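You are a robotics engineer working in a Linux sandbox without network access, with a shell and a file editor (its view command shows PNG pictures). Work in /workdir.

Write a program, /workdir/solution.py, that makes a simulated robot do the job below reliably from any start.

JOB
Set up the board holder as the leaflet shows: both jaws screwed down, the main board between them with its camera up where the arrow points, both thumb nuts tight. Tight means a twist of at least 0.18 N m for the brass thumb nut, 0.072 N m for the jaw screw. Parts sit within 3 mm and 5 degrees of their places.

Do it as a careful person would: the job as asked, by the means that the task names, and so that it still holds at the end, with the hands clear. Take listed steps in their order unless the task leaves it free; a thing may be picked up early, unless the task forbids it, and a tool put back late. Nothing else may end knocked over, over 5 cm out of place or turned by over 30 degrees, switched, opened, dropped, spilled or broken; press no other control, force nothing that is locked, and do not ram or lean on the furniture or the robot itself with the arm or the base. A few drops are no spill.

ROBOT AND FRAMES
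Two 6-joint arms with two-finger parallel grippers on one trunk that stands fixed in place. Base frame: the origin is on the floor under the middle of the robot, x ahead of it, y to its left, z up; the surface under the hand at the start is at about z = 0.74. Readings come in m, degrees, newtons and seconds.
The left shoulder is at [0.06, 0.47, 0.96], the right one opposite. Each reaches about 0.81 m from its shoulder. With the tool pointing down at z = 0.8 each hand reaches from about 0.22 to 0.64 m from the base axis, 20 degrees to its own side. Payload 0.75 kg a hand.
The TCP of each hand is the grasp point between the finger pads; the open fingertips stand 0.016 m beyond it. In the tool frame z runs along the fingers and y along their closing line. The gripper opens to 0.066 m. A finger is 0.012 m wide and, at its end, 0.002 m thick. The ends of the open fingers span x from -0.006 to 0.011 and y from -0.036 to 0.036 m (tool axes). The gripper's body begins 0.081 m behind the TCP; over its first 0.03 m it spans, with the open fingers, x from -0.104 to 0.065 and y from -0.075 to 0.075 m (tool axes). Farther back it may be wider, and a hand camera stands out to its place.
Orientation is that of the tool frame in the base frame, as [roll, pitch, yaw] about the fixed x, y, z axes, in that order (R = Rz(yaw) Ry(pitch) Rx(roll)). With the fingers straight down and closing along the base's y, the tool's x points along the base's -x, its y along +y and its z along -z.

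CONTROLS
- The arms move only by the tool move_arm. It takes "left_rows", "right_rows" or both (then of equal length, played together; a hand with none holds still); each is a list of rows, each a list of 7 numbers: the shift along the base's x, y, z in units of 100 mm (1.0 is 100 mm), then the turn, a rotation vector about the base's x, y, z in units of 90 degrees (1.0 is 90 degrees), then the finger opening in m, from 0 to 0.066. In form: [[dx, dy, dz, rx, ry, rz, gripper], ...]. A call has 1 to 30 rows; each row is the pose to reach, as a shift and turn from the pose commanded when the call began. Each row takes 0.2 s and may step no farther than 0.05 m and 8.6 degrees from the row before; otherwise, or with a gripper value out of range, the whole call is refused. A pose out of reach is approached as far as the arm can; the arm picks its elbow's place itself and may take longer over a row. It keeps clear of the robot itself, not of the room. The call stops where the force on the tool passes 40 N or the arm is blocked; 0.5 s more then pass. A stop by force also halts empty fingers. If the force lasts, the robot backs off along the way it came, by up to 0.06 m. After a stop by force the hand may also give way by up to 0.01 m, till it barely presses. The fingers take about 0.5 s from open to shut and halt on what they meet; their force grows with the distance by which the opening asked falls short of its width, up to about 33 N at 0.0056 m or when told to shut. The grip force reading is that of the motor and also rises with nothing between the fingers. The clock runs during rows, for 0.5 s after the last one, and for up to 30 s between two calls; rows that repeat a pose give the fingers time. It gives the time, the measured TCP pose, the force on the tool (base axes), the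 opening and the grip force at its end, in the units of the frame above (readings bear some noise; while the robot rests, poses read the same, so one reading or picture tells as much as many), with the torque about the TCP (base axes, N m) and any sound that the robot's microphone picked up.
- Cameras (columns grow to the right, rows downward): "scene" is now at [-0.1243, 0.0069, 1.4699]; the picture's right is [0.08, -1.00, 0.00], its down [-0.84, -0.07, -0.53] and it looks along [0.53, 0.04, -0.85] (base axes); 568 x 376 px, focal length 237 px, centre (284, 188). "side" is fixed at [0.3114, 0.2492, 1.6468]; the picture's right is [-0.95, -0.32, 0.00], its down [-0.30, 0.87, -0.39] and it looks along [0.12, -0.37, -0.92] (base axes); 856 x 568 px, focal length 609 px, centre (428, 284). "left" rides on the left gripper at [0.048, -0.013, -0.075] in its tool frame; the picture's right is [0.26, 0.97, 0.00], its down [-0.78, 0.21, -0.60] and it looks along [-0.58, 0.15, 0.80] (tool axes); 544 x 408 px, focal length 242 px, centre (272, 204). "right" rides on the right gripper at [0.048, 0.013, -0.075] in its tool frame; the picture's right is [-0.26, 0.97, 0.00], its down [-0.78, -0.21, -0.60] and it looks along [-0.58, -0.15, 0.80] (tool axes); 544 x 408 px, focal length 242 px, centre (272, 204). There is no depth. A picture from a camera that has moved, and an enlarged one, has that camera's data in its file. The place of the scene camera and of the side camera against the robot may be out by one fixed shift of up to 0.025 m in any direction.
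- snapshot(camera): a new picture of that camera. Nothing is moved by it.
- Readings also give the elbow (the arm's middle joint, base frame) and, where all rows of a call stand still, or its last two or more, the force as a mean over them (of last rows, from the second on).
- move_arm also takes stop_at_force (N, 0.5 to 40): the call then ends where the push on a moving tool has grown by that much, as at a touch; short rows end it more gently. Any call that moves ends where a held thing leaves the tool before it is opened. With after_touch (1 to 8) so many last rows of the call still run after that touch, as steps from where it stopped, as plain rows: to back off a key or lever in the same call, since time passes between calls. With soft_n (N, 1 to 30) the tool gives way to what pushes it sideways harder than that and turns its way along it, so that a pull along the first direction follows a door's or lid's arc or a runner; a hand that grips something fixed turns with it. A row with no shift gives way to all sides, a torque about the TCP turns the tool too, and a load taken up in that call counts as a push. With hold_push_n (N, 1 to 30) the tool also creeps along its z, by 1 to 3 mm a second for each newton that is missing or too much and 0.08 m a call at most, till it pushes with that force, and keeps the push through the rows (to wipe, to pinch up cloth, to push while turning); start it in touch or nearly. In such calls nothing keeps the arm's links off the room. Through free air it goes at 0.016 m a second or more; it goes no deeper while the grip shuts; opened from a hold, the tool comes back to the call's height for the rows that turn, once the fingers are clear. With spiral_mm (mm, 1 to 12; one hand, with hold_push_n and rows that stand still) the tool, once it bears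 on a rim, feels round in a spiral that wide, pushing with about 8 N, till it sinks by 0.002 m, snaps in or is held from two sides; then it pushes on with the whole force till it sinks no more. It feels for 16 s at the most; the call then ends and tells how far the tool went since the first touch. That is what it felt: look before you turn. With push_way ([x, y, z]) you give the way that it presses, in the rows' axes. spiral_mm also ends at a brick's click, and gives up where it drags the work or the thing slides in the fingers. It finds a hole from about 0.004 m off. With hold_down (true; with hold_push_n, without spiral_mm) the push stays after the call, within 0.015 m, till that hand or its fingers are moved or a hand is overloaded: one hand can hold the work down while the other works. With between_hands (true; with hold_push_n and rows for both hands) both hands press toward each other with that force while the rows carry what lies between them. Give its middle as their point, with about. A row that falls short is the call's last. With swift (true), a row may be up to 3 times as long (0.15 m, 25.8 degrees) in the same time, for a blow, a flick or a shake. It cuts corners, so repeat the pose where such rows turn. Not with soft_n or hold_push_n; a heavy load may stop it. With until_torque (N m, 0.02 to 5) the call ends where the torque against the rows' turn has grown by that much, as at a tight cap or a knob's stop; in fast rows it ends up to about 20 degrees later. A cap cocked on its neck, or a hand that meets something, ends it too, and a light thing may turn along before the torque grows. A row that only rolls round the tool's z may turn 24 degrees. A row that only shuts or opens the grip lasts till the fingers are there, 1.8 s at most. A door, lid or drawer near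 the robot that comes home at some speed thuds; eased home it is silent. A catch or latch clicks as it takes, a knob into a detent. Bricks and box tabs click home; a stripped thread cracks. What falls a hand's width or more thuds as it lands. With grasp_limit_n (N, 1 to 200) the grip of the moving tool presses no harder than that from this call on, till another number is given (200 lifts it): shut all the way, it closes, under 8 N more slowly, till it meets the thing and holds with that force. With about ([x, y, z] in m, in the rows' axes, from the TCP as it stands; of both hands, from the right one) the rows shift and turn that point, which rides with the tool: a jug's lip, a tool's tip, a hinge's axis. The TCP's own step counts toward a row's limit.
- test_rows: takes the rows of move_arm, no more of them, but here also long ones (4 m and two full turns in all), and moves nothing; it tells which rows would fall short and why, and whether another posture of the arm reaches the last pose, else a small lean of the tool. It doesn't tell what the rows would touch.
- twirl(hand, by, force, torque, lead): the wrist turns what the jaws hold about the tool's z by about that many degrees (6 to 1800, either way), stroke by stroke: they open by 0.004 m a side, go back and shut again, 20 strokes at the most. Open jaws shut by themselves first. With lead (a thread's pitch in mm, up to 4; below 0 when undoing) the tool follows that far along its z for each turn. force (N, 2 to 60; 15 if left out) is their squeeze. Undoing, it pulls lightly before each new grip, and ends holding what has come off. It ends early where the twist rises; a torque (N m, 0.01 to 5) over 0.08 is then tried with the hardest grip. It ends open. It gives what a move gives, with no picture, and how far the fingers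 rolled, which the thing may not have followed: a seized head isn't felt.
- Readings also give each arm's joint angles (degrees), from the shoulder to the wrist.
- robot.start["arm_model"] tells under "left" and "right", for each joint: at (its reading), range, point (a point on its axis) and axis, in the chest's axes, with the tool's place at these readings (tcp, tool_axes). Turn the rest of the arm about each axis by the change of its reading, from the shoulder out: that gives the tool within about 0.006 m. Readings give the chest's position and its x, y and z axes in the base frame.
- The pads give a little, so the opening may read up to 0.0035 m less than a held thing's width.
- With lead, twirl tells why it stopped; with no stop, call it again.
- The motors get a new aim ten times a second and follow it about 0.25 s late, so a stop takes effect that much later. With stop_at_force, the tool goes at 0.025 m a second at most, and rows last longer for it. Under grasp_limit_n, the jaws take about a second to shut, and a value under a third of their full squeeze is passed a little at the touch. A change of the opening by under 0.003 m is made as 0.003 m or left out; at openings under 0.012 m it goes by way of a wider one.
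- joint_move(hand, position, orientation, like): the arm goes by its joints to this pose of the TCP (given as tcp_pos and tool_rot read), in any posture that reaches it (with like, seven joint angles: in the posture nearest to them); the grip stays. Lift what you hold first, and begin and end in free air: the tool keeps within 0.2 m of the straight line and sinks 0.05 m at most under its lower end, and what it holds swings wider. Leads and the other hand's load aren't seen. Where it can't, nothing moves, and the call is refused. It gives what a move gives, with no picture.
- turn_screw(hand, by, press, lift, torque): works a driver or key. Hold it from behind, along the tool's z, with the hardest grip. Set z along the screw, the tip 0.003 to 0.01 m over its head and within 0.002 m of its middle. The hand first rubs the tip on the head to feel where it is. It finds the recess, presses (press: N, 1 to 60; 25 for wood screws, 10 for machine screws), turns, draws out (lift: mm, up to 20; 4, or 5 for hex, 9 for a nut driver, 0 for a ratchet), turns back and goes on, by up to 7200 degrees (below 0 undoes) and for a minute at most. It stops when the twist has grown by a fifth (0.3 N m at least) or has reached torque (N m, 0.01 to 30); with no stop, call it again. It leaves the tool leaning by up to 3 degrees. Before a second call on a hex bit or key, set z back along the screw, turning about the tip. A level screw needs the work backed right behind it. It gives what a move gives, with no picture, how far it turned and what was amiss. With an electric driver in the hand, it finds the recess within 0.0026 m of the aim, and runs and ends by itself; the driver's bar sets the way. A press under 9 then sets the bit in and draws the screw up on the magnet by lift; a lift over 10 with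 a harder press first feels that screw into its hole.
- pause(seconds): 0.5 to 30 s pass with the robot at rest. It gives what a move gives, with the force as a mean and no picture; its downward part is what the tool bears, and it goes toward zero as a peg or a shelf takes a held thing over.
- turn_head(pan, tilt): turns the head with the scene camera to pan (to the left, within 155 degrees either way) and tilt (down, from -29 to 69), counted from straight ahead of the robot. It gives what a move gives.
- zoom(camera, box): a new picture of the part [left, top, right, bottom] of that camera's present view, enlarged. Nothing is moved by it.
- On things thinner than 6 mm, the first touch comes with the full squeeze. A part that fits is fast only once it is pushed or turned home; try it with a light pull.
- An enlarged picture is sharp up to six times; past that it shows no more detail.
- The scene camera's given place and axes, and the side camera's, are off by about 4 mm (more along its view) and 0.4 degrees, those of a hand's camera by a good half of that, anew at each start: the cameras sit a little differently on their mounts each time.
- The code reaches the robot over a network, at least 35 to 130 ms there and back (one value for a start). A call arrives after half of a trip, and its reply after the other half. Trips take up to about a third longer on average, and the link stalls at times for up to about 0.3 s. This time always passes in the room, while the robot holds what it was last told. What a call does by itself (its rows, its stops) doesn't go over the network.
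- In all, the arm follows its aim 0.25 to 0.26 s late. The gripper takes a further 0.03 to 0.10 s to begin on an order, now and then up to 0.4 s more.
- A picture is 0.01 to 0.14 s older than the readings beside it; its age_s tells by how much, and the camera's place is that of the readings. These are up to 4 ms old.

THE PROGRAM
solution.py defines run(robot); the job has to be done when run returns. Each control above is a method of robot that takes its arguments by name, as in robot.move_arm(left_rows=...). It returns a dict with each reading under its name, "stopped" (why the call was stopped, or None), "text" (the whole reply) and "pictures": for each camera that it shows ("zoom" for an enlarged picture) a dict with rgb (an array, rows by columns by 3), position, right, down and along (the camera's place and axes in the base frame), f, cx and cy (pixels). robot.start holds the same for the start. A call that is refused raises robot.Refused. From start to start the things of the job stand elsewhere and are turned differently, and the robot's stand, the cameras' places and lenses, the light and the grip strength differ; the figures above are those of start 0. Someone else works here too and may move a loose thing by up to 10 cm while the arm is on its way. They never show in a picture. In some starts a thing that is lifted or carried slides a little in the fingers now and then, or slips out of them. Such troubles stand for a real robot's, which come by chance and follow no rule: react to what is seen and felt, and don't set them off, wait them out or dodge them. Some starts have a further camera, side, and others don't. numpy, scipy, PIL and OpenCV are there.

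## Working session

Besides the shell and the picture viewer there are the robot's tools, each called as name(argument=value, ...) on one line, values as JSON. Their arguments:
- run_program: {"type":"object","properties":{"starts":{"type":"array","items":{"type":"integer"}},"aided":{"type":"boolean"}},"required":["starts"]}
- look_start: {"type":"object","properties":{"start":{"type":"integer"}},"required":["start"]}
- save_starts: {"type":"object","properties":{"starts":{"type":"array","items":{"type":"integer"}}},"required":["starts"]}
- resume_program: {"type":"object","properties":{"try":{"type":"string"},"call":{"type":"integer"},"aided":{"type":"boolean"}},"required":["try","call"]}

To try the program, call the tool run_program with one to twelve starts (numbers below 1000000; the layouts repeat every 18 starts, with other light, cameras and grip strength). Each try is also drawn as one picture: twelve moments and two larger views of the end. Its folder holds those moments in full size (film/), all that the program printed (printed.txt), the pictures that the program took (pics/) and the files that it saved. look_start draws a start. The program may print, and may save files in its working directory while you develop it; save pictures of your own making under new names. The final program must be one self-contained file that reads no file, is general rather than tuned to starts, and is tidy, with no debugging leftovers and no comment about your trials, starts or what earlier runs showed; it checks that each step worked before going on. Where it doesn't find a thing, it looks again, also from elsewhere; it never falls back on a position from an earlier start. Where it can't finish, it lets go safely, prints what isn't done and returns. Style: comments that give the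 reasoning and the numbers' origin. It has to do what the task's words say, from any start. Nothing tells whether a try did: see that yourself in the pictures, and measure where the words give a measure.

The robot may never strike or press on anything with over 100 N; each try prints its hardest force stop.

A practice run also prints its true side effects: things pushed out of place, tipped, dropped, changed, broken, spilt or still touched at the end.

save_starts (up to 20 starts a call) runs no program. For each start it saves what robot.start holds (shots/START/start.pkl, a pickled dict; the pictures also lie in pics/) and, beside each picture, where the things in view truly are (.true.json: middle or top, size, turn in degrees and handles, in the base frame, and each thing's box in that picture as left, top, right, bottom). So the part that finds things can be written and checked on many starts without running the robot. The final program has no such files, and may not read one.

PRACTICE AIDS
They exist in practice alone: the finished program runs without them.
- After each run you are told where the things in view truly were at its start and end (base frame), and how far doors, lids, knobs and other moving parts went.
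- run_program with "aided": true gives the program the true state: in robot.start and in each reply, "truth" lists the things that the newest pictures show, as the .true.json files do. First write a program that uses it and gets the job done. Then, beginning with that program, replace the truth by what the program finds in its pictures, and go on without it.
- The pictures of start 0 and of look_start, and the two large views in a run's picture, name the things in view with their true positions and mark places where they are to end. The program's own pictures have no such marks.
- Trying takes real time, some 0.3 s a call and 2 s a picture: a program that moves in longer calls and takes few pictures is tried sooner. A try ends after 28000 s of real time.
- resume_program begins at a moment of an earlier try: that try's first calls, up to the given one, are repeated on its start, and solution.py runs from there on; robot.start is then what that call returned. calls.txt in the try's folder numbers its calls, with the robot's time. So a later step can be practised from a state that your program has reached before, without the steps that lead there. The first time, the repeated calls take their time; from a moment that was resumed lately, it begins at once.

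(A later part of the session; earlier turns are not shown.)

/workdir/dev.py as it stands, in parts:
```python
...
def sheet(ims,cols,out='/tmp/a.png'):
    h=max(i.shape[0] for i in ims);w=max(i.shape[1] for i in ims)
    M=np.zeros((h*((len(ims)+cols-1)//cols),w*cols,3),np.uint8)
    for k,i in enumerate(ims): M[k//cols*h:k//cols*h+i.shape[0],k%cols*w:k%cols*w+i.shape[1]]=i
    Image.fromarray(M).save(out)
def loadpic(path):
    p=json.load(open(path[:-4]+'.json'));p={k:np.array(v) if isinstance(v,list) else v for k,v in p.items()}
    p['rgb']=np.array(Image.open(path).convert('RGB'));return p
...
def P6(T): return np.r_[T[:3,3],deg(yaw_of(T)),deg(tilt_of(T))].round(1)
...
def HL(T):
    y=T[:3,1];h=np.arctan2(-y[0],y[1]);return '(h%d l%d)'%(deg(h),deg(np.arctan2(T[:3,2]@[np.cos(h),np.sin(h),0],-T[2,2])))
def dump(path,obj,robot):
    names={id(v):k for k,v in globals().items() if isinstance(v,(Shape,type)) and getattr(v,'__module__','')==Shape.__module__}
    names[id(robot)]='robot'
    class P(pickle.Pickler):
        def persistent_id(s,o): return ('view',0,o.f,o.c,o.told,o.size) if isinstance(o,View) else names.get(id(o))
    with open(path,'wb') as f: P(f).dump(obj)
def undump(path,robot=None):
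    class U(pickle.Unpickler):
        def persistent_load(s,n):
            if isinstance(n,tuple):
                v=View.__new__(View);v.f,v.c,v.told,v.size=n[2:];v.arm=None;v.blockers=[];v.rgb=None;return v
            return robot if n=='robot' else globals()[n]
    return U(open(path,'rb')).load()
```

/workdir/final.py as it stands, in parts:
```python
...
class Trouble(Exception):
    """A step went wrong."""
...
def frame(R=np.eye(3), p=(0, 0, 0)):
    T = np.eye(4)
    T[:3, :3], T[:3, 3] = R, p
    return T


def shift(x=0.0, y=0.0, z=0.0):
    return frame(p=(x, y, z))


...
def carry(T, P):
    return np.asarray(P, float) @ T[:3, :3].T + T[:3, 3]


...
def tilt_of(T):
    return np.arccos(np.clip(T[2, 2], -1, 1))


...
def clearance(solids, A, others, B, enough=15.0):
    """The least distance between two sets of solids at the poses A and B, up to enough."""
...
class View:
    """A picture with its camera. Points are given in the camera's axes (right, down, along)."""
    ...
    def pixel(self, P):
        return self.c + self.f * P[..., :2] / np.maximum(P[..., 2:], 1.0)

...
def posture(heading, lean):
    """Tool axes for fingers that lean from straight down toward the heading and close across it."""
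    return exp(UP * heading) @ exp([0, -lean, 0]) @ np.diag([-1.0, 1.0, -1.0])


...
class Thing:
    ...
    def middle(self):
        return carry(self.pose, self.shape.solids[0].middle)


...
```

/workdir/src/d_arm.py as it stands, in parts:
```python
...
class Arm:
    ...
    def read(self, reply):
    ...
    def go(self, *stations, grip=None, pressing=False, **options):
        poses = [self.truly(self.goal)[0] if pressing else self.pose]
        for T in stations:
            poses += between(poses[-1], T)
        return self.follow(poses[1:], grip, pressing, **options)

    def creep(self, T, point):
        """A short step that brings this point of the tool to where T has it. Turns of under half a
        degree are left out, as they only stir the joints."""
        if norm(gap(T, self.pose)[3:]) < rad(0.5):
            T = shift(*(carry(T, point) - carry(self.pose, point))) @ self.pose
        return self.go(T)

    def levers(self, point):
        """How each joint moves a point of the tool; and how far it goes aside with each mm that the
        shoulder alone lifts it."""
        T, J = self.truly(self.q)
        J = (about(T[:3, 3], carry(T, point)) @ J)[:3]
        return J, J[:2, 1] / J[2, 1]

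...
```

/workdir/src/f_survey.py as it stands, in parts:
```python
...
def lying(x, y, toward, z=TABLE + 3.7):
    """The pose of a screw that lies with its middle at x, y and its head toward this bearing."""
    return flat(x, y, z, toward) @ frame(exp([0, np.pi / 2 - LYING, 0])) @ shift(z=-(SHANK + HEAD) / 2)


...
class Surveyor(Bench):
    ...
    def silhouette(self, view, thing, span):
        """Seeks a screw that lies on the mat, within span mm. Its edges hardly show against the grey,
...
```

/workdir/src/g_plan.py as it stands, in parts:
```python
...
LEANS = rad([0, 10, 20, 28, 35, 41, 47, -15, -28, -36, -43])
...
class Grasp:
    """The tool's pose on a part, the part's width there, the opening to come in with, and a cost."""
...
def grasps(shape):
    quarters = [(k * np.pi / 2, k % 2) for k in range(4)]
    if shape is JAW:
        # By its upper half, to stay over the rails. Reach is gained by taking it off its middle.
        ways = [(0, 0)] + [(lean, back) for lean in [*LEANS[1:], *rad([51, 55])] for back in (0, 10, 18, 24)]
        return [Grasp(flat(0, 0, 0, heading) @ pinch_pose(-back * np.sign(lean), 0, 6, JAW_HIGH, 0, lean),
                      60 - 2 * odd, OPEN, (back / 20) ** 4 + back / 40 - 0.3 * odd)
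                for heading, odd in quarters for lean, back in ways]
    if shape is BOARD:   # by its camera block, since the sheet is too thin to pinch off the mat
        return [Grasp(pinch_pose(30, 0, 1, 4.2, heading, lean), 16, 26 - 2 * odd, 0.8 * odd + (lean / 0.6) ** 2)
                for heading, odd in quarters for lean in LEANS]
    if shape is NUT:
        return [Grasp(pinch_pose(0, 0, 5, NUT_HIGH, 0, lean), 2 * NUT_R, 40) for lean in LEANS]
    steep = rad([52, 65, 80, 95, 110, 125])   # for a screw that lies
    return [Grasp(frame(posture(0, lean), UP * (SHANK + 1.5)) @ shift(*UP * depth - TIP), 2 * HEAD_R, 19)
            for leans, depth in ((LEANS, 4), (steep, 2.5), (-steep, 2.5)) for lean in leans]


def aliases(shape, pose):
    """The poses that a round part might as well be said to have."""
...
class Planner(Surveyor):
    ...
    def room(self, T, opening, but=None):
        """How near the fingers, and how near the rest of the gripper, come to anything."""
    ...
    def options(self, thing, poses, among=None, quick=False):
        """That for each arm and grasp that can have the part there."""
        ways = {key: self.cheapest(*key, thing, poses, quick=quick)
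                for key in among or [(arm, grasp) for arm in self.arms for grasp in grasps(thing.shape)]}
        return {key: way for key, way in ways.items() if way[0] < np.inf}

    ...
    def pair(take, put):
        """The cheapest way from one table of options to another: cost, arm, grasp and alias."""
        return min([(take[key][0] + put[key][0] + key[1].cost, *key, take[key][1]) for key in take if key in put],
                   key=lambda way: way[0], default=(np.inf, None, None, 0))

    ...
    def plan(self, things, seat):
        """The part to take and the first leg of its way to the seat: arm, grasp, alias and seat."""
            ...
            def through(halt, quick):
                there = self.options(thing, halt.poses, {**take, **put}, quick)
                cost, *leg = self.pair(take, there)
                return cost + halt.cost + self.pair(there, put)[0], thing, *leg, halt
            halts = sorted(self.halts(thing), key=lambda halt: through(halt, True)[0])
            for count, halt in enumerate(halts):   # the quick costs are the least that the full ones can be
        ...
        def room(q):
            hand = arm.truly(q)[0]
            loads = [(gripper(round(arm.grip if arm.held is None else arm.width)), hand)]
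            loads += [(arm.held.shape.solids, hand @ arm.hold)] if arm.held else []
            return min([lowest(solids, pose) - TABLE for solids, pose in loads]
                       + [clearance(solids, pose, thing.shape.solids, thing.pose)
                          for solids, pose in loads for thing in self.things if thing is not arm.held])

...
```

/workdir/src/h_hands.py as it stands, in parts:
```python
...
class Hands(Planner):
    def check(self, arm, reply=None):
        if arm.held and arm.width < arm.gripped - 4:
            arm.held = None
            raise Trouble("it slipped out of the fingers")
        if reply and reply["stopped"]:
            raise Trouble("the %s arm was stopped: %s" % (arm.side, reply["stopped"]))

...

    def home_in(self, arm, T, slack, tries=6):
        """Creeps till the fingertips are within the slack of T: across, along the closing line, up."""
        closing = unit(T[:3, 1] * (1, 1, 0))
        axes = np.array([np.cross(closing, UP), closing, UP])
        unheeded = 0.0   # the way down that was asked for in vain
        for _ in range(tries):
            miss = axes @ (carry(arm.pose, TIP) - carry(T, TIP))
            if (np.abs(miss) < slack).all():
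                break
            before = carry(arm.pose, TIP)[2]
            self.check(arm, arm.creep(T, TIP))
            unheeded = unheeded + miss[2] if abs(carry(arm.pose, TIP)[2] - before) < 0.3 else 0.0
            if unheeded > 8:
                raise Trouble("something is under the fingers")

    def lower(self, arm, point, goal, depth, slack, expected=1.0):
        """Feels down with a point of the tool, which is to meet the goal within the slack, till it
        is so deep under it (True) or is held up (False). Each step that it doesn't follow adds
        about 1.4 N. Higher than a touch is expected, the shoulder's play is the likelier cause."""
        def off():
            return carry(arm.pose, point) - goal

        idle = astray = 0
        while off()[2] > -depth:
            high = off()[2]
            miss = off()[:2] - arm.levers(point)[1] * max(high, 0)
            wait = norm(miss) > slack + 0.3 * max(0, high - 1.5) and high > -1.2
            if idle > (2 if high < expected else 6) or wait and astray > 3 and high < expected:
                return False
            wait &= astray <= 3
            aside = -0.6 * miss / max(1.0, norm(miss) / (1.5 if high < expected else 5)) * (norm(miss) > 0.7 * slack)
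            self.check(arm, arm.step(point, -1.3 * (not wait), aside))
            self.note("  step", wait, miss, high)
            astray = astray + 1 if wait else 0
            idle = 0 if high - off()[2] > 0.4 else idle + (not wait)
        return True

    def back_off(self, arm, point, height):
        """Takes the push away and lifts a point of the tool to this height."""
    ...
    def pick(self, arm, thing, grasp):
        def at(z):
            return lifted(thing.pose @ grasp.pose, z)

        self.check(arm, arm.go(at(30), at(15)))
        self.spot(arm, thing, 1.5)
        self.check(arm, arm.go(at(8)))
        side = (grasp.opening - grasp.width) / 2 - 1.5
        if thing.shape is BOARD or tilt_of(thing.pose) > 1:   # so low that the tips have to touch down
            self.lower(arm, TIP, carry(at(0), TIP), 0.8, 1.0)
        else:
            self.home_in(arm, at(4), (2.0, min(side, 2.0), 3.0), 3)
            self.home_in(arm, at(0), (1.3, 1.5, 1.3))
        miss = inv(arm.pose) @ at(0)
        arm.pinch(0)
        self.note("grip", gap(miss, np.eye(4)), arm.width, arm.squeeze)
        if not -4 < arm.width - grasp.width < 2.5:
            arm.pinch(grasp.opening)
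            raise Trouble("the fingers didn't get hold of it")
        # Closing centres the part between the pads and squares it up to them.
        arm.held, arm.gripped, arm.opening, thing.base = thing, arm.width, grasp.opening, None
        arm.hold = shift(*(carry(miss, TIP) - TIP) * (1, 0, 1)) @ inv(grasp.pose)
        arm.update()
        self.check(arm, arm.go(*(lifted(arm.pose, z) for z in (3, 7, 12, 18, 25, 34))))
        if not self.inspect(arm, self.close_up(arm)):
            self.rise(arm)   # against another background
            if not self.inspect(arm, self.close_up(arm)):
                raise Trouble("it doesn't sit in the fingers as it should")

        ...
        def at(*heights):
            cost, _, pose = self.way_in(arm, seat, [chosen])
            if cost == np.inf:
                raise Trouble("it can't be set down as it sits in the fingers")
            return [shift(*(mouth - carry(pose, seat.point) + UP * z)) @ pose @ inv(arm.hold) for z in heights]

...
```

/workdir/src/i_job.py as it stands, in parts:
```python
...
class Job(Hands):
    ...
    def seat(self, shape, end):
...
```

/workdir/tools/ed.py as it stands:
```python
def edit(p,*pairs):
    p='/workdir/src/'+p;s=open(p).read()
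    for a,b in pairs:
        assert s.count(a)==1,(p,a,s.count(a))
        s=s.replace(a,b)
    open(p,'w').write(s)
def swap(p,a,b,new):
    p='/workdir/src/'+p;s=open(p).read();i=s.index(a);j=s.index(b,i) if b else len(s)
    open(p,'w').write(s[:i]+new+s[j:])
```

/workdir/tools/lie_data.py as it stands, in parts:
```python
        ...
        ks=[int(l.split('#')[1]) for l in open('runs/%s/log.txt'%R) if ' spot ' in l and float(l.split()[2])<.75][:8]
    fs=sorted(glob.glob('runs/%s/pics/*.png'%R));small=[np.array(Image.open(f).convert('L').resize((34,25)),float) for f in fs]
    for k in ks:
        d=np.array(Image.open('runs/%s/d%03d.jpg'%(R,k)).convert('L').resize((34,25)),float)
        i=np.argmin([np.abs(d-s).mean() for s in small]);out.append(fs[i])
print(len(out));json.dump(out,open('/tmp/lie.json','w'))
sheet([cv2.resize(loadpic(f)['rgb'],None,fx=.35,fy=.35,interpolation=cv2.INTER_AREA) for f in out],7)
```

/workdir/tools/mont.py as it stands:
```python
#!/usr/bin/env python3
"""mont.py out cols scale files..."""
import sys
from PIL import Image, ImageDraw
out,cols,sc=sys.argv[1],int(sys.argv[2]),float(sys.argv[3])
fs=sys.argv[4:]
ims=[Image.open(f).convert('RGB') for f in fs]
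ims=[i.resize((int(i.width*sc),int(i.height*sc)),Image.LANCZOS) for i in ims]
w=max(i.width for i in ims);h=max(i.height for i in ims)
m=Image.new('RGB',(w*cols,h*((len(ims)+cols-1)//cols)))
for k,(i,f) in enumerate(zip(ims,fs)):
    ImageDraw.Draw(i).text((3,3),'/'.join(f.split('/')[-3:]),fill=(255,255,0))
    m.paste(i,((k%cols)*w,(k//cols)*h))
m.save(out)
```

```bash
cd /workdir && cat > /tmp/p.py <<'EOF'
import json,sys,numpy as np
for R in sys.argv[1:]:
    M=[json.loads(l) for l in open(R+'/moves.txt')]
    for side in('left','right'):
        rows=[m for m in M if m[1]==side];out=[]
        for j in (0,1,2):
            E=[];S=[]
            for a,m in zip(rows,rows[1:]):
                q0,g0,l0,g1,l1,q1,pl=(v[j] for v in m[6:13])
                if m[2] or m[3] or a[2] or a[3] or l0==0 or l1==0 or m[4]>8: continue
                e=(q1-g1)*np.sign(l1)
                (E if l0*l1<0 else S).append((e,pl,abs(g1-q0)))
            E=np.array(E);S=np.array(S)
            if len(E)>4 and len(S)>4:
                out.append('j%d rev %+.2f±%.2f (pl %.2f n%2d) same %+.2f±%.2f'%(j,np.median(E[:,0]),1.48*np.median(abs(E[:,0]-np.median(E[:,0]))),np.median(E[:,1]),len(E),np.median(S[:,0]),1.48*np.median(abs(S[:,0]-np.median(S[:,0])))))
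        if out: print(R[-2:],side[0],' | '.join(out[1:]))
EOF
python /tmp/p.py runs/064_* runs/062_* runs/06[01]_* 2>&1 | head -30
```

```text
37 l 
37 r j1 rev +0.01±0.26 (pl 1.01 n12) same -0.05±0.17 | j2 rev +0.26±0.51 (pl 0.40 n26) same +0.04±0.19
47 l j2 rev +0.19±0.49 (pl 0.40 n 8) same +0.09±0.35
47 r j1 rev -0.23±0.41 (pl 1.12 n10) same -0.06±0.15 | j2 rev +0.25±0.49 (pl 0.40 n15) same +0.14±0.25
50 l j1 rev +0.01±0.31 (pl 0.99 n 7) same +0.00±0.21 | j2 rev +0.27±0.47 (pl 0.40 n12) same +0.09±0.30
50 r j2 rev +0.53±0.25 (pl 0.40 n11) same +0.10±0.33
53 l j1 rev -0.16±0.27 (pl 1.09 n 8) same -0.05±0.31 | j2 rev +0.51±0.62 (pl 0.40 n15) same +0.08±0.51
53 r j1 rev -0.22±0.41 (pl 1.09 n 5) same -0.06±0.16 | j2 rev +0.67±0.48 (pl 0.40 n 9) same +0.21±0.44
29 l j1 rev +0.02±0.35 (pl 1.10 n 6) same +0.03±0.22 | j2 rev +0.26±0.28 (pl 0.40 n11) same +0.02±0.20
29 r j1 rev -0.02±0.24 (pl 1.13 n17) same +0.02±0.22 | j2 rev +0.02±0.41 (pl 0.40 n23) same +0.33±0.60
32 l j1 rev -0.20±0.10 (pl 1.13 n 8) same +0.09±0.25 | j2 rev +0.36±0.76 (pl 0.40 n17) same +0.06±0.54
32 r j1 rev -0.09±0.30 (pl 1.14 n35) same -0.08±0.34 | j2 rev +0.53±0.91 (pl 0.40 n66) same +0.14±0.55
34 l j1 rev -0.06±0.28 (pl 1.07 n24) same -0.05±0.20 | j2 rev +0.24±0.34 (pl 0.40 n37) same +0.10±0.51
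34 r j1 rev -0.23±0.46 (pl 1.05 n 5) same +0.01±0.19 | j2 rev +0.11±0.32 (pl 0.40 n14) same +0.34±0.43
35 l j1 rev +0.01±0.55 (pl 1.13 n16) same -0.04±0.28 | j2 rev +0.40±0.58 (pl 0.40 n27) same +0.16±0.36
35 r j1 rev -0.50±0.47 (pl 1.10 n 5) same +0.00±0.29 | j2 rev -0.42±1.52 (pl 0.40 n10) same +0.28±0.54
11 l 
11 r j1 rev -0.05±0.30 (pl 1.13 n20) same +0.12±0.23 | j2 rev +0.13±0.51 (pl 0.40 n30) same +0.30±0.54
14 r j1 rev +0.05±0.53 (pl 1.15 n37) same -0.06±0.18 | j2 rev +0.22±0.84 (pl 0.40 n52) same +0.02±0.39
16 l j1 rev +0.13±0.30 (pl 1.05 n69) same +0.05±0.22 | j2 rev +0.18±0.59 (pl 0.40 n61) same +0.18±0.36
16 r 
t4 r j1 rev -0.14±0.22 (pl 1.04 n15) same +0.02±0.24 | j2 rev +0.16±0.38 (pl 0.40 n22) same +0.21±0.29
16 l j2 rev +0.00±0.35 (pl 0.40 n 7) same +0.16±0.38
```

```bash
cd /workdir && cat > /tmp/e.py <<'EOF'
exec(open('/workdir/tools/ed.py').read())
swap('h_hands.py','    def home_in(','    def lower(','')
edit('h_hands.py',
('''        self.check(arm, arm.go(at(8)))
        side = (grasp.opening - grasp.width) / 2 - 1.5
        if thing.shape is BOARD or tilt_of(thing.pose) > 1:   # so low that the tips have to touch down
            self.lower(arm, TIP, carry(at(0), TIP), 0.8, 1.0)
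        else:
            self.home_in(arm, at(4), (2.0, min(side, 2.0), 3.0), 3)
            self.home_in(arm, at(0), (1.3, 1.5, 1.3))
''','''        self.check(arm, arm.go(at(9)))
        goal = carry(at(0), TIP)
        if thing.shape is BOARD or tilt_of(thing.pose) > 1:   # so low that the tips have to touch down
            self.lower(arm, TIP, goal, 0.8, 1.0)
        else:
            self.lower(arm, TIP, goal, -0.6, 1.0, -1)
            self.back_off(arm, TIP, goal[2] - 1.5)
        if carry(arm.pose, TIP)[2] > goal[2] + 4:
            raise Trouble("the fingers don't get down to it")
'''))
swap('d_arm.py','    def creep(','    def levers(','')
EOF
python /tmp/e.py; grep -n "creep\|home_in" src/*.py; ls runs/064_start47/ck*; cat > /tmp/m.py <<'EOF'
exec(open('/workdir/dev.py').read())
job,name,args,c=undump('runs/064_start47/ck651_mount.pkl')
Planner.note=lambda s,*w,**k:print(*w)
for t in job.loose: print(t.shape.name,P6(t.pose),t.middle.round(1))
blk=[t for t in job.loose if t.shape is BLOCK][0]
s=[t for t in job.loose if t.shape is SCREW][0]
s.pose=lying(*s.middle[:2],rad(33))
print('gap',clearance(SCREW.solids,s.pose,BLOCK.solids,blk.pose))
take=job.options(s,aliases(SCREW,s.pose))
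for (arm,g),(cost,k) in sorted(take.items(),key=lambda e:e[1][0])[:8]:
    T=aliases(SCREW,s.pose)[k]@g.pose;print(arm.side,round(cost,1),HL(T),np.round(job.room(T,g.opening,s),1))
t=time.time();r=job.plan([s],job.seat(SCREW,-1));print(HL(aliases(SCREW,s.pose)[r[3]]@r[2].pose),P6(r[4].pose),time.time()-t)
EOF
python /tmp/m.py
```

```text
runs/064_start47/ck112_put.pkl
runs/064_start47/ck145_mount.pkl
runs/064_start47/ck168_put.pkl
runs/064_start47/ck19_mount.pkl
runs/064_start47/ck201_mount.pkl
runs/064_start47/ck252_put.pkl
runs/064_start47/ck321_put.pkl
runs/064_start47/ck357_tighten.pkl
runs/064_start47/ck62_put.pkl
runs/064_start47/ck651_mount.pkl
thumb nut [ 474.6 -238.   740.2  -30.5    1. ] [ 474.7 -238.   746.7]
thumb nut [ 538.8 -249.7  740.1  -19.7    0.5] [ 538.8 -249.6  746.6]
board [ 417.5  -16.3  746.8 -108.2   16.5] [417.4 -16.2 747.3]
block [526.3 136.7 740.1  90.5   0.1] [526.3 136.7 748.1]
screw [ 520.8   90.6  742.5 -152.    83.7] [512.7  86.3 743.5]
gap 5.621525458901537Traceback (most recent call last):
  File "/tmp/m.py", line 12, in <module>
    t=time.time();r=job.plan([s],job.seat(SCREW,-1));print(HL(aliases(SCREW,s.pose)[r[3]]@r[2].pose),P6(r[4].pose),time.time()-t)
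                    ~~~~~~~~^^^^^^^^^^^^^^^^^^^^^^^^
  File "/workdir/src/g_plan.py", line 203, in plan
    raise Trouble("no hand can take it there")
Trouble: no hand can take it there
```

```bash
cd /workdir && cat > /tmp/e.py <<'EOF'
exec(open('/workdir/tools/ed.py').read())
edit('g_plan.py',
('''    steep = rad([52, 65, 80, 95, 110, 125])   # for a screw that lies
    return [Grasp(frame(posture(0, lean), UP * (SHANK + 1.5)) @ shift(*UP * depth - TIP), 2 * HEAD_R, 19)
            for leans, depth in ((LEANS, 4), (steep, 2.5), (-steep, 2.5)) for lean in leans]
''','''    # The steep leans are for a screw that lies. If its head is hemmed in, it is moved by its shank.
    steep, head, shank = rad([52, 65, 80, 95, 110, 125]), (SHANK + 1.5, 2 * HEAD_R, 19), (7, 2 * SHANK_R, 15, 2.0)
    return [Grasp(frame(posture(0, lean), UP * where[0]) @ shift(*UP * depth - TIP), *where[1:])
            for leans, depth, where in ((LEANS, 4, head), (np.r_[steep, -steep], 2.5, head),
                                        (np.r_[steep[1:5], -steep[1:5]], 2.0, shank)) for lean in leans]
'''),
('''                return cost + halt.cost + self.pair(there, put)[0], thing, *leg, halt
''','''                return cost + halt.cost + min(self.pair(there, put)[0], 60), thing, *leg, halt   # 60: by a further halt
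'''))
edit('h_hands.py',
('''arm.width < arm.gripped - 4:''','''arm.width < arm.gripped - min(4, arm.gripped / 2):'''))
EOF
python /tmp/e.py; python /tmp/m.py | tail -9
```

```text
block [526.3 136.7 740.1  90.5   0.1] [526.3 136.7 748.1]
screw [ 520.8   90.6  742.5 -152.    83.7] [512.7  86.3 743.5]
gap 5.621525458901537
left 0.1 (h33 l11) [ 4.7 20. ]
left 1.8 (h-147 l3) [ 3.6 20. ]
left 2.8 (h-147 l-11) [ 5.2 20. ]
left 9.0 (h33 l-3) [ 0.7 20. ]
plan 16.671872842430744 left 5.0 False
(h33 l11) [ 380.9   40.   742.5 -180.    83.7] 2.7800581455230713
```

run_program(starts=[65,68,38,42])

```text
start 65: the program ran to its end; ended at 1087 s after 988 calls; force stops 0; side effects: none; picture: runs/067_start65/film.png
truly, at the start (base frame, m): blue holder jaw middle [0.588, 0.125, 0.748], turned -94.0 degrees; blue holder jaw middle [0.637, -0.33, 0.748], turned -6.0 degrees; green main board middle [0.41, -0.015, 0.748], turned -108.0 degrees; jaw screw middle [0.504, 0.086, 0.743], turned -147.0 degrees; jaw screw middle [0.52, 0.119, 0.755], turned -90.0 degrees; brass thumb nut middle [0.531, -0.25, 0.746], turned -55.0 degrees; brass thumb nut middle [0.467, -0.237, 0.746], turned -107.0 degrees; stubby screwdriver middle [0.438, 0.161, 0.756], turned -67.0 degrees; yellow screwdriver middle [0.468, -0.785, 0.81], turned 137.0 degrees; green back cover middle [0.585, -0.972, 0.766], turned -90.0 degrees
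truly, at the end (base frame, m): blue holder jaw middle [0.585, -0.009, 0.762], turned 90.0 degrees; blue holder jaw middle [0.585, -0.146, 0.762], turned -90.0 degrees; green main board middle [0.41, -0.015, 0.748], turned -108.0 degrees; jaw screw middle [0.577, -0.002, 0.769], turned 162.0 degrees; jaw screw middle [0.585, -0.165, 0.759], turned 173.0 degrees; brass thumb nut middle [0.531, -0.25, 0.746], turned -55.0 degrees; brass thumb nut middle [0.467, -0.237, 0.746], turned -107.0 degrees; stubby screwdriver middle [0.438, 0.161, 0.756], turned -67.0 degrees; yellow screwdriver middle [0.468, -0.785, 0.81], turned 137.0 degrees
The jaw: it isn't where it was.
The screw: it doesn't sit in the fingers as it should.
The screw: it isn't to be seen in its place.
The screw: no hand can take it there.
The screw: no hand can take it there.
The screw: no hand can take it there.
The screw: no hand can take it there.
The screw: no hand can take it there.
The screw: no hand can take it there.
Giving up, as the screw can't be done. Not done: screw, board, thumb nut, thumb nut.

start 68: the program ran to its end; ended at 767 s after 620 calls; force stops 0; side effects: none; picture: runs/067_start68/film.png
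truly, at the start (base frame, m): blue holder jaw middle [0.543, 0.156, 0.748], turned 21.0 degrees; blue holder jaw middle [0.545, -0.291, 0.748], turned -19.0 degrees; green main board middle [0.385, -0.151, 0.748], turned -89.0 degrees; jaw screw middle [0.47, 0.155, 0.755], turned -90.0 degrees; jaw screw middle [0.453, 0.043, 0.743], turned 9.0 degrees; brass thumb nut middle [0.467, -0.216, 0.746], turned -99.0 degrees; brass thumb nut middle [0.562, -0.374, 0.746], turned -98.0 degrees; stubby screwdriver middle [0.374, 0.051, 0.756], turned -69.0 degrees; leaflet middle [0.721, -0.089, 0.873], turned -90.0 degrees
truly, at the end (base frame, m): blue holder jaw middle [0.535, -0.009, 0.762], turned 90.0 degrees; blue holder jaw middle [0.535, -0.147, 0.762], turned -90.0 degrees; green main board middle [0.385, -0.151, 0.748], turned -89.0 degrees; jaw screw middle [0.535, 0.01, 0.764], turned 164.0 degrees; jaw screw middle [0.448, -0.147, 0.743], turned 177.0 degrees; brass thumb nut middle [0.467, -0.216, 0.746], turned -99.0 degrees; brass thumb nut middle [0.562, -0.374, 0.746], turned -98.0 degrees; stubby screwdriver middle [0.374, 0.051, 0.756], turned -69.0 degrees; yellow screwdriver middle [0.417, -0.785, 0.81], turned 137.0 degrees
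The screw: it isn't where it was.
The screw: no plan for it holds.
The screw: no plan for it holds.
The screw: it doesn't sit in the fingers as it should.
The screw: no plan for it holds.
The screw: no plan for it holds.
The screw: no plan for it holds.
The screw: it doesn't sit in the fingers as it should.
The screw: it isn't where it was.
The screw: it isn't where it was.
The screw: it isn't where it was.
The screw: it isn't where it was.
The screw: it isn't where it was.
Giving up, as the screw can't be done. Not done: screw, screw, board, thumb nut, thumb nut.

start 38: the program ran to its end; ended at 1606 s after 1308 calls; force stops 0; side effects: none; picture: runs/067_start38/film.png
truly, at the start (base frame, m): blue holder jaw middle [0.437, 0.116, 0.748], turned -167.0 degrees; blue holder jaw middle [0.426, -0.259, 0.748], turned -33.0 degrees; green main board middle [0.287, 0.013, 0.742], turned -123.0 degrees; jaw screw middle [0.32, 0.155, 0.755], turned -90.0 degrees; jaw screw middle [0.32, 0.119, 0.755], turned -90.0 degrees; brass thumb nut middle [0.303, -0.218, 0.746], turned -80.0 degrees; brass thumb nut middle [0.272, -0.362, 0.746], turned -66.0 degrees; stubby screwdriver middle [0.217, 0.16, 0.756], turned -83.0 degrees; leaflet middle [0.7, -0.18, 0.873], turned -86.0 degrees
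truly, at the end (base frame, m): blue holder jaw middle [0.385, -0.009, 0.762], turned 90.0 degrees; blue holder jaw middle [0.385, -0.147, 0.762], turned -90.0 degrees; green main board middle [0.385, -0.078, 0.768], turned -90.0 degrees; jaw screw middle [0.385, 0.011, 0.759], turned -149.0 degrees; jaw screw middle [0.385, -0.166, 0.759], turned 83.0 degrees; brass thumb nut middle [0.385, -0.018, 0.773], turned 26.0 degrees; brass thumb nut middle [0.385, -0.137, 0.773], turned -73.0 degrees; stubby screwdriver middle [0.217, 0.16, 0.756], turned -83.0 degrees; yellow screwdriver middle [0.268, -0.785, 0.81], turned 137.0 degrees; key row one to three middle [0.385, 0.772, 0.754], turned -90.0 degrees

start 42: the program ran to its end; ended at 1759 s after 1360 calls; force stops 0; side effects: none; picture: runs/067_start42/film.png
truly, at the start (base frame, m): blue holder jaw middle [0.444, 0.269, 0.748], turned -177.0 degrees; blue holder jaw middle [0.459, -0.175, 0.748], turned -16.0 degrees; green main board middle [0.316, 0.036, 0.748], turned -94.0 degrees; jaw screw middle [0.37, 0.255, 0.755], turned -90.0 degrees; jaw screw middle [0.37, 0.219, 0.755], turned -90.0 degrees; brass thumb nut middle [0.274, -0.116, 0.746], turned -11.0 degrees; brass thumb nut middle [0.273, -0.166, 0.746], turned -116.0 degrees; stubby screwdriver middle [0.305, 0.262, 0.756], turned -90.0 degrees; leaflet middle [0.706, 0.036, 0.873], turned -102.0 degrees
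truly, at the end (base frame, m): blue holder jaw middle [0.435, 0.091, 0.762], turned 91.0 degrees; blue holder jaw middle [0.435, -0.046, 0.762], turned -90.0 degrees; green main board middle [0.435, 0.023, 0.768], turned -90.0 degrees; jaw screw middle [0.435, -0.066, 0.759], turned 43.0 degrees; jaw screw middle [0.435, 0.11, 0.759], turned 179.0 degrees; brass thumb nut middle [0.435, 0.082, 0.773], turned -109.0 degrees; brass thumb nut middle [0.435, -0.038, 0.773], turned 81.0 degrees; stubby screwdriver middle [0.305, 0.262, 0.756], turned -90.0 degrees; yellow screwdriver middle [0.317, -0.685, 0.81], turned 137.0 degrees
The jaw: it isn't where it was.
The jaw: it slipped out of the fingers.
```

```bash
cd /workdir && tools/sum.sh runs/067_* | cut -c1-700
```

```text
## runs/067_start38
c18 jaw -1 t=13/18: p-0 p-0 pick l (h-77l0) put ccd-28.1 
c93 jaw 1 t=78/72: p-0 p-0 pick r (h56l0) put cd-27.8 
c162 screw 1 t=144/124: p0 pick r (h60l20) put cd-7.0 sweep r[10 190 10] run12 care7 .93 .99 .98 .97 .99 .97 .97 
c510 screw -1 t=569/449: p0 pick l (h-75l0) put cd-6.8 sweep l[10 10 -170] run12 care8 .91 .87 .83 .74 .89 .85 .84 .92 
c742 board 0 t=899/716: p0 pick r (h56l0) put cd-4.2 
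c801 thumb nut -1 t=945/758: p0 pick r (h-87l10) put cd-3.4 d-10.6 sweep r[0 200 20] run10 care5 t.09 t.10 t.41 t.40 t.45 
c1056 thumb nut 1 t=1268/1003: p0 pick r (h31l-14) put cd-9.0 sweep r[0 200 20] run10 care5 t.13 t.16 t.41 t.41 t.36 end t=1605/1233
## runs/067_start42
c20 jaw -1 t=13/20: p-0 p-0 spot0.08#1 p-0 pick l (h90l0) put cd-27.7 
c111 jaw 1 t=105/91: p-0 p-0 pick r (h74l0) <<c146 STOP stopped in row 7 (right hand): the held thing left the tool; the commanded pose is now the measured >> <<c146 !! pick it slipped out of the fingers>> p-0 pick r (h-105l0) put cd-28.0 
c216 screw 1 t=215/174: p1 pick l (h-179l19) put cd-8.6 sweep r[10 180 0] run12 care7 .76 .95 .95 .95 .97 .94 .95 
c520 screw -1 t=633/458: p0 pick l (h-44l0) put cd-8.2 sweep l[10 350 170] run12 care7 .80 .96 .94 .95 .97 .96 .97 
c762 board 0 t=976/759: p0 pick r (h86l10) put cd-3.6 
c830 thumb nut -1 t=1032/807: p0 pick l (h76l-14) put cd-8.4 sweep l[0 100 -80] run10 care5 t.10 t.11 t.36 t.36 t.43 
c1085 thumb nut 1 t=1372/1053: p0 pick r (h28l0) put cd-9.3 sweep r[0 200 20] run10 care4 t.37 t.48 t.24 t.49 end t=1759/1338
## runs/067_start65
c19 jaw -1 t=14/19: p29 p29 spot0.08#1 p30 pick l (h-8l27) put-mat p25 p10 pick r (h89l41) put cd-27.0 
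c156 jaw 1 t=176/145: p0 pick r (h-96l-15) put cd-28.5 
c222 screw 1 t=243/194: p9 pick l (h45l34) put cd-7.4 p5 pick r (h-165l-42) put cccd-7.3 sweep r[20 100 -20] run18 care7 .81 .96 .93 .96 .92 .95 .94 
c691 screw -1 t=801/616: p19 pick l (h35l11) held0.57#56 held0.67#57 <<c726 !! pick it doesn't sit in the fingers as it should>> put-mat p17 pick l (h-30l11) put-mat p11 pick r (h-150l-31) put ccccd-3.0 d-3.6 d-3.7 gauge0.12#75 gauge0.12#76 REGFAIL#77 gauge0.10#78 <<c935 !! sits it isn't to be seen in its place>> <<c988 !! mount the screw can't be done>> end t=1084/889
## runs/067_start68
c20 jaw -1 t=14/19: p6 p3 pick l (h111l-35) put cd-16.4 d-19.6 d-31.0 
c123 jaw 1 t=119/98: p-0 p-0 pick r (h-109l0) put cd-28.0 
c200 screw 1 t=204/160: p5 pick l (h89l27) put cd-8.2 p1 pick r (h59l27) spot0.38#23 <<c276 !! pick it isn't where it was>> p7 p7 p7 p7 p7 p7 p8 p8 p8 p8 p8 p8 p8 pick l (h-170l-3) held0.58#38 held0.60#39 <<c368 !! pick it doesn't sit in the fingers as it should>> put-mat p3 p3 p3 p3 p3 p3 p6 p6 p6 p6 p6 p6 p8 p8 p8 p8 p8 p8 p8 p8 pick r (h150l-3) held0.60#61 held0.62#62 <<c522 !! pick it doesn't sit in the fingers as it should>> put-mat p8 spot0.34#63 p9 spot0.31#64 p11 spot0.33#65 p11 spot0.34#66 p12 spot0.33#67 <<c616 !! mount the screw can't be done>> end t=766/657
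```

```bash
cd /workdir && R=runs/067_start68; Q=runs/067_start65; rm -f /tmp/a.png; python tools/mont.py /tmp/a.png 4 0.6 $R/d022.jpg $R/d023.jpg $R/d038.jpg $R/d061.jpg $R/d063.jpg $R/d064.jpg $Q/d056.jpg $Q/d0{63,64,66,72,75}.jpg; grep -E "#(22|23|63|64)$" $R/log.txt | cut -c1-120;  awk '{c=substr($1,2)+0} c>=760 && c<=935' $Q/log.txt | grep -v "  step\|survey\| reg " | cut -c1-130
```

```text
c273 spot 0.90 [-0.31 -0.53 0.12 -0.37 -0.08 -0.00] #22
c276 spot 0.38 [0.8 1.3 2.7 8.0 -5.3 0.0] #23
c552 spot 0.34 [14.6 14.1 0.0 -0.0 0.0 165.0] #63
c568 spot 0.31 [-1.8 1.8 0.0 107.9 140.7 19.5] #64
c766 grip [-0.2 -0.7 -1.0 0.5 -0.1 -0.3] 7.80 32.30
c768 held 0.92 36 [-0.1 -0.6 -1.1 -0.6 -0.3 2.2] #60
c768 == put left [439.5 85.5 742.5] t=885/680
c796 plan 11.43 right 9.00 True
c799 spot 0.90 [0.11 0.67 0.00 -0.00 0.00 0.00] #61
c799 == pick right screw (h-150 l-31) t=931/716
c801 spot 0.88 [-0.19 -0.53 0.00 0.00 0.00 0.00] #62
c818 grip [-0.9 0.8 0.8 0.2 -1.4 2.6] 7.80 31.90
c820 held 0.75 55 [2.6 -1.3 -4.6 -0.6 4.3 -8.5] #63
c820 == put right [586.3 17.0 753.0] t=949/728
c824 held 0.74 55 [0.5 0.9 -0.5 -1.9 0.6 -0.5] #64
c824 guide 0.99 [0.74 0.23 -0.31 -0.11 0.09 0.27]
c827 held 0.74 55 [-0.3 -0.8 0.5 2.1 -0.5 0.4] #65
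c827 guide 0.98 [0.62 0.28 -0.14 0.06 -0.10 -0.07]
c840 stop [-0.39 -0.26 -0.23]
c841 held 0.81 54 [-1.1 -3.1 -0.6 -12.0 4.0 -1.8] #66
c841 guide 0.95 [0.79 -0.19 -0.16 0.23 -0.00 -0.09]
c841 caught? [-1.6 -2.8 -0.9]
c844 held 0.75 55 [2.2 4.4 -0.1 8.0 -4.1 1.7] #67
c844 guide 0.99 [0.78 0.25 0.04 0.07 -0.09 -0.19]
c851 stop [-0.4 0.6 -1.2]
c852 held 0.75 51 [0.1 0.2 0.7 -5.0 2.9 -2.4] #68
c852 guide 0.93 [0.67 0.00 -0.03 0.17 -0.06 -0.09]
c852 caught? [-0.1 1.0 -0.5]
c855 held 0.76 59 [1.2 2.7 -0.2 12.3 -4.6 2.9] #69
c855 guide 0.99 [0.76 0.36 -0.07 0.10 -0.08 -0.16]
c858 held 0.76 55 [1.3 2.8 0.3 11.4 -6.3 3.8] #70
c858 guide 0.99 [0.57 0.24 -0.24 0.04 -0.08 -0.20]
c867 stop [-0.4 -0.9 -1.0]
c868 held 0.76 50 [-1.0 -4.1 -0.1 -24.1 6.4 -4.9] #71
c868 guide 0.98 [0.71 0.36 -0.03 0.02 -0.20 -0.07]
c868 caught? [-1.4 -5.1 -1.3]
c880 held 0.77 62 [-0.3 -0.6 -1.2 -4.1 2.3 -1.8] #72
c880 guide 1.00 [0.83 0.26 -0.26 -0.06 0.04 0.18]
c883 held 0.74 57 [0.1 0.5 0.9 11.8 -3.7 2.5] #73
c883 guide 0.94 [0.51 0.33 -0.05 -0.16 -0.03 -0.19]
c896 stop [1.3 -0.4 0.2]
c897 held 0.74 54 [-0.8 -1.9 -2.3 -10.3 4.6 -1.8] #74
c897 guide 0.92 [0.67 -0.78 0.44 0.25 -0.15 -0.13]
c897 caught? [0.3 -1.1 -2.7]
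c906 down [0.8 0.2 -3.0] 12.80
c915 down [-0.2 0.9 -3.6] 12.80
c924 down [-0.9 -0.1 -3.7] 12.80
c927 == sits right screw [586.3 17.0 753.0] t=1046/833
c929 gauge 0.12 [0.3 -0.3 -2.7 0.4 -0.5 0.0] #75
c932 gauge 0.12 [0.5 -1.6 -0.7 -0.7 -1.1 0.0] #76
c935 gauge 0.10 [-0.3 -3.1 3.1 -0.3 -4.3 0.0] #78
c935 !! sits it isn't to be seen in its place
```

View /tmp/a.png

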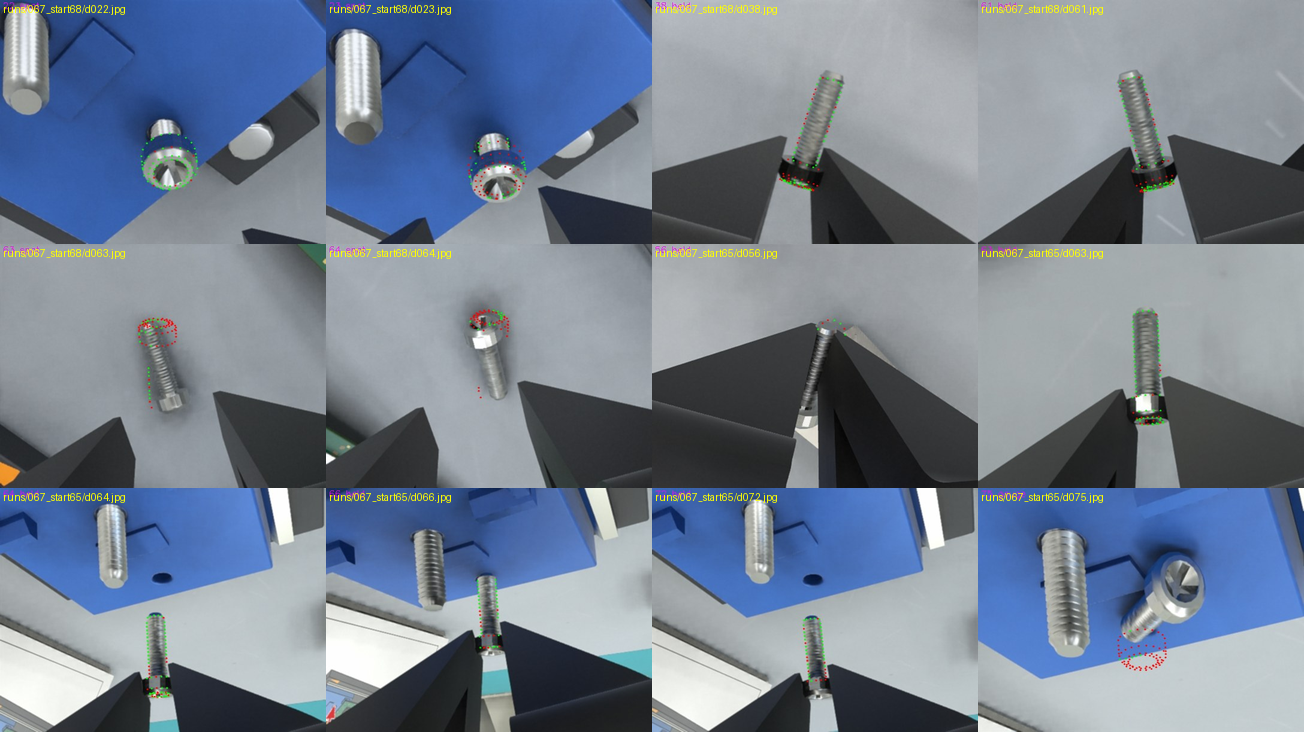

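```bash
cd /workdir && cat > /tmp/l4.py <<'EOF'
exec(open('/workdir/dev.py').read())
S=Surveyor.__new__(Surveyor);S.holder=None;S.fitted=[];S.loose=[]
if not os.path.exists('/tmp/lie2.json'):
  out=[]
  for R,ks in(('067_start68',[24,31,37,41,48,54,60,63,64,65,66,67]),('067_start65',[54,55,58,59,61,62])):
    fs=sorted(glob.glob('runs/%s/pics/*.png'%R));small=[np.array(Image.open(f).convert('L').resize((34,25)),float) for f in fs]
    for k in ks:
        d=np.array(Image.open('runs/%s/d%03d.jpg'%(R,k)).convert('L').resize((34,25)),float)
        out.append(fs[np.argmin([np.abs(d-s).mean() for s in small])])
  json.dump(out,open('/tmp/lie2.json','w'))
ims=[];old=json.load(open('/tmp/lie.json'))
for f in json.load(open('/tmp/lie2.json'))+[old[i] for i in(0,1,7,11,12,16,19,24,31)]:
    v=View(loadpic(f));C=v.told
    d=C[:3,:3]@v.ray(v.size/2*[1,.95]);m=C[:3,3]+d*(743.7-C[2,3])/d[2]
    dark=cv2.dilate(cv2.morphologyEx((v.rgb.max(-1)<.55*np.median(v.rgb)).astype(np.uint8),cv2.MORPH_OPEN,np.ones((15,15))),np.ones((7,7)))
    sh=v.shows
    def shows(P,o=(),v=v,sh=sh,dark=dark):
        uv=np.clip(v.pixel(P).astype(int),0,v.size-1);return sh(P)&(dark[uv[:,1],uv[:,0]]==0)
    v.shows=shows
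    seen=S.silhouette(v,Thing(SCREW,lying(*m[:2],0)),15);T=seen.place
    im=np.clip(v.rgb,0,255).astype(np.uint8).copy()
    for so in SCREW.solids: cv2.polylines(im,[cv2.convexHull(v.pixel(carry(inv(C)@T,so.points)).astype(np.int32))],True,(255,0,0),1)
    u=v.pixel(carry(inv(C)@T,[0,0,11.])).astype(int);u=np.clip(u,[75,95],v.size-[75,95]);im=im[u[1]-95:u[1]+95,u[0]-75:u[0]+75].copy()
    cv2.putText(im,'%.2f'%(seen.share),(2,12),0,.45,(255,0,255),1);ims.append(im)
sheet(ims,9)
EOF
rm -f /tmp/a.png; python /tmp/l4.py; grep -n "survey" runs/067_start68/log.txt | tail -3 | cut -c1-200;  grep -n "survey" runs/067_start65/log.txt | tail -1 | cut -c1-200
```

```text
332:c582 survey nut(566,-378,747) nut(472,-220,747) ard(390,-156,746) ock(476,132,748) rew(451,-153,744) rew(452,-152,744)
335:c598 survey nut(566,-378,747) nut(472,-220,747) ard(390,-156,747) ock(476,132,748) rew(451,-153,744) rew(452,-152,744)
338:c614 survey nut(566,-378,747) nut(471,-220,747) ard(390,-156,746) ock(476,132,748) rew(451,-152,744) rew(452,-152,744)
698:c988 survey rew(579,6,769) nut(466,-230,747) nut(530,-242,747) ock(522,144,748)
```

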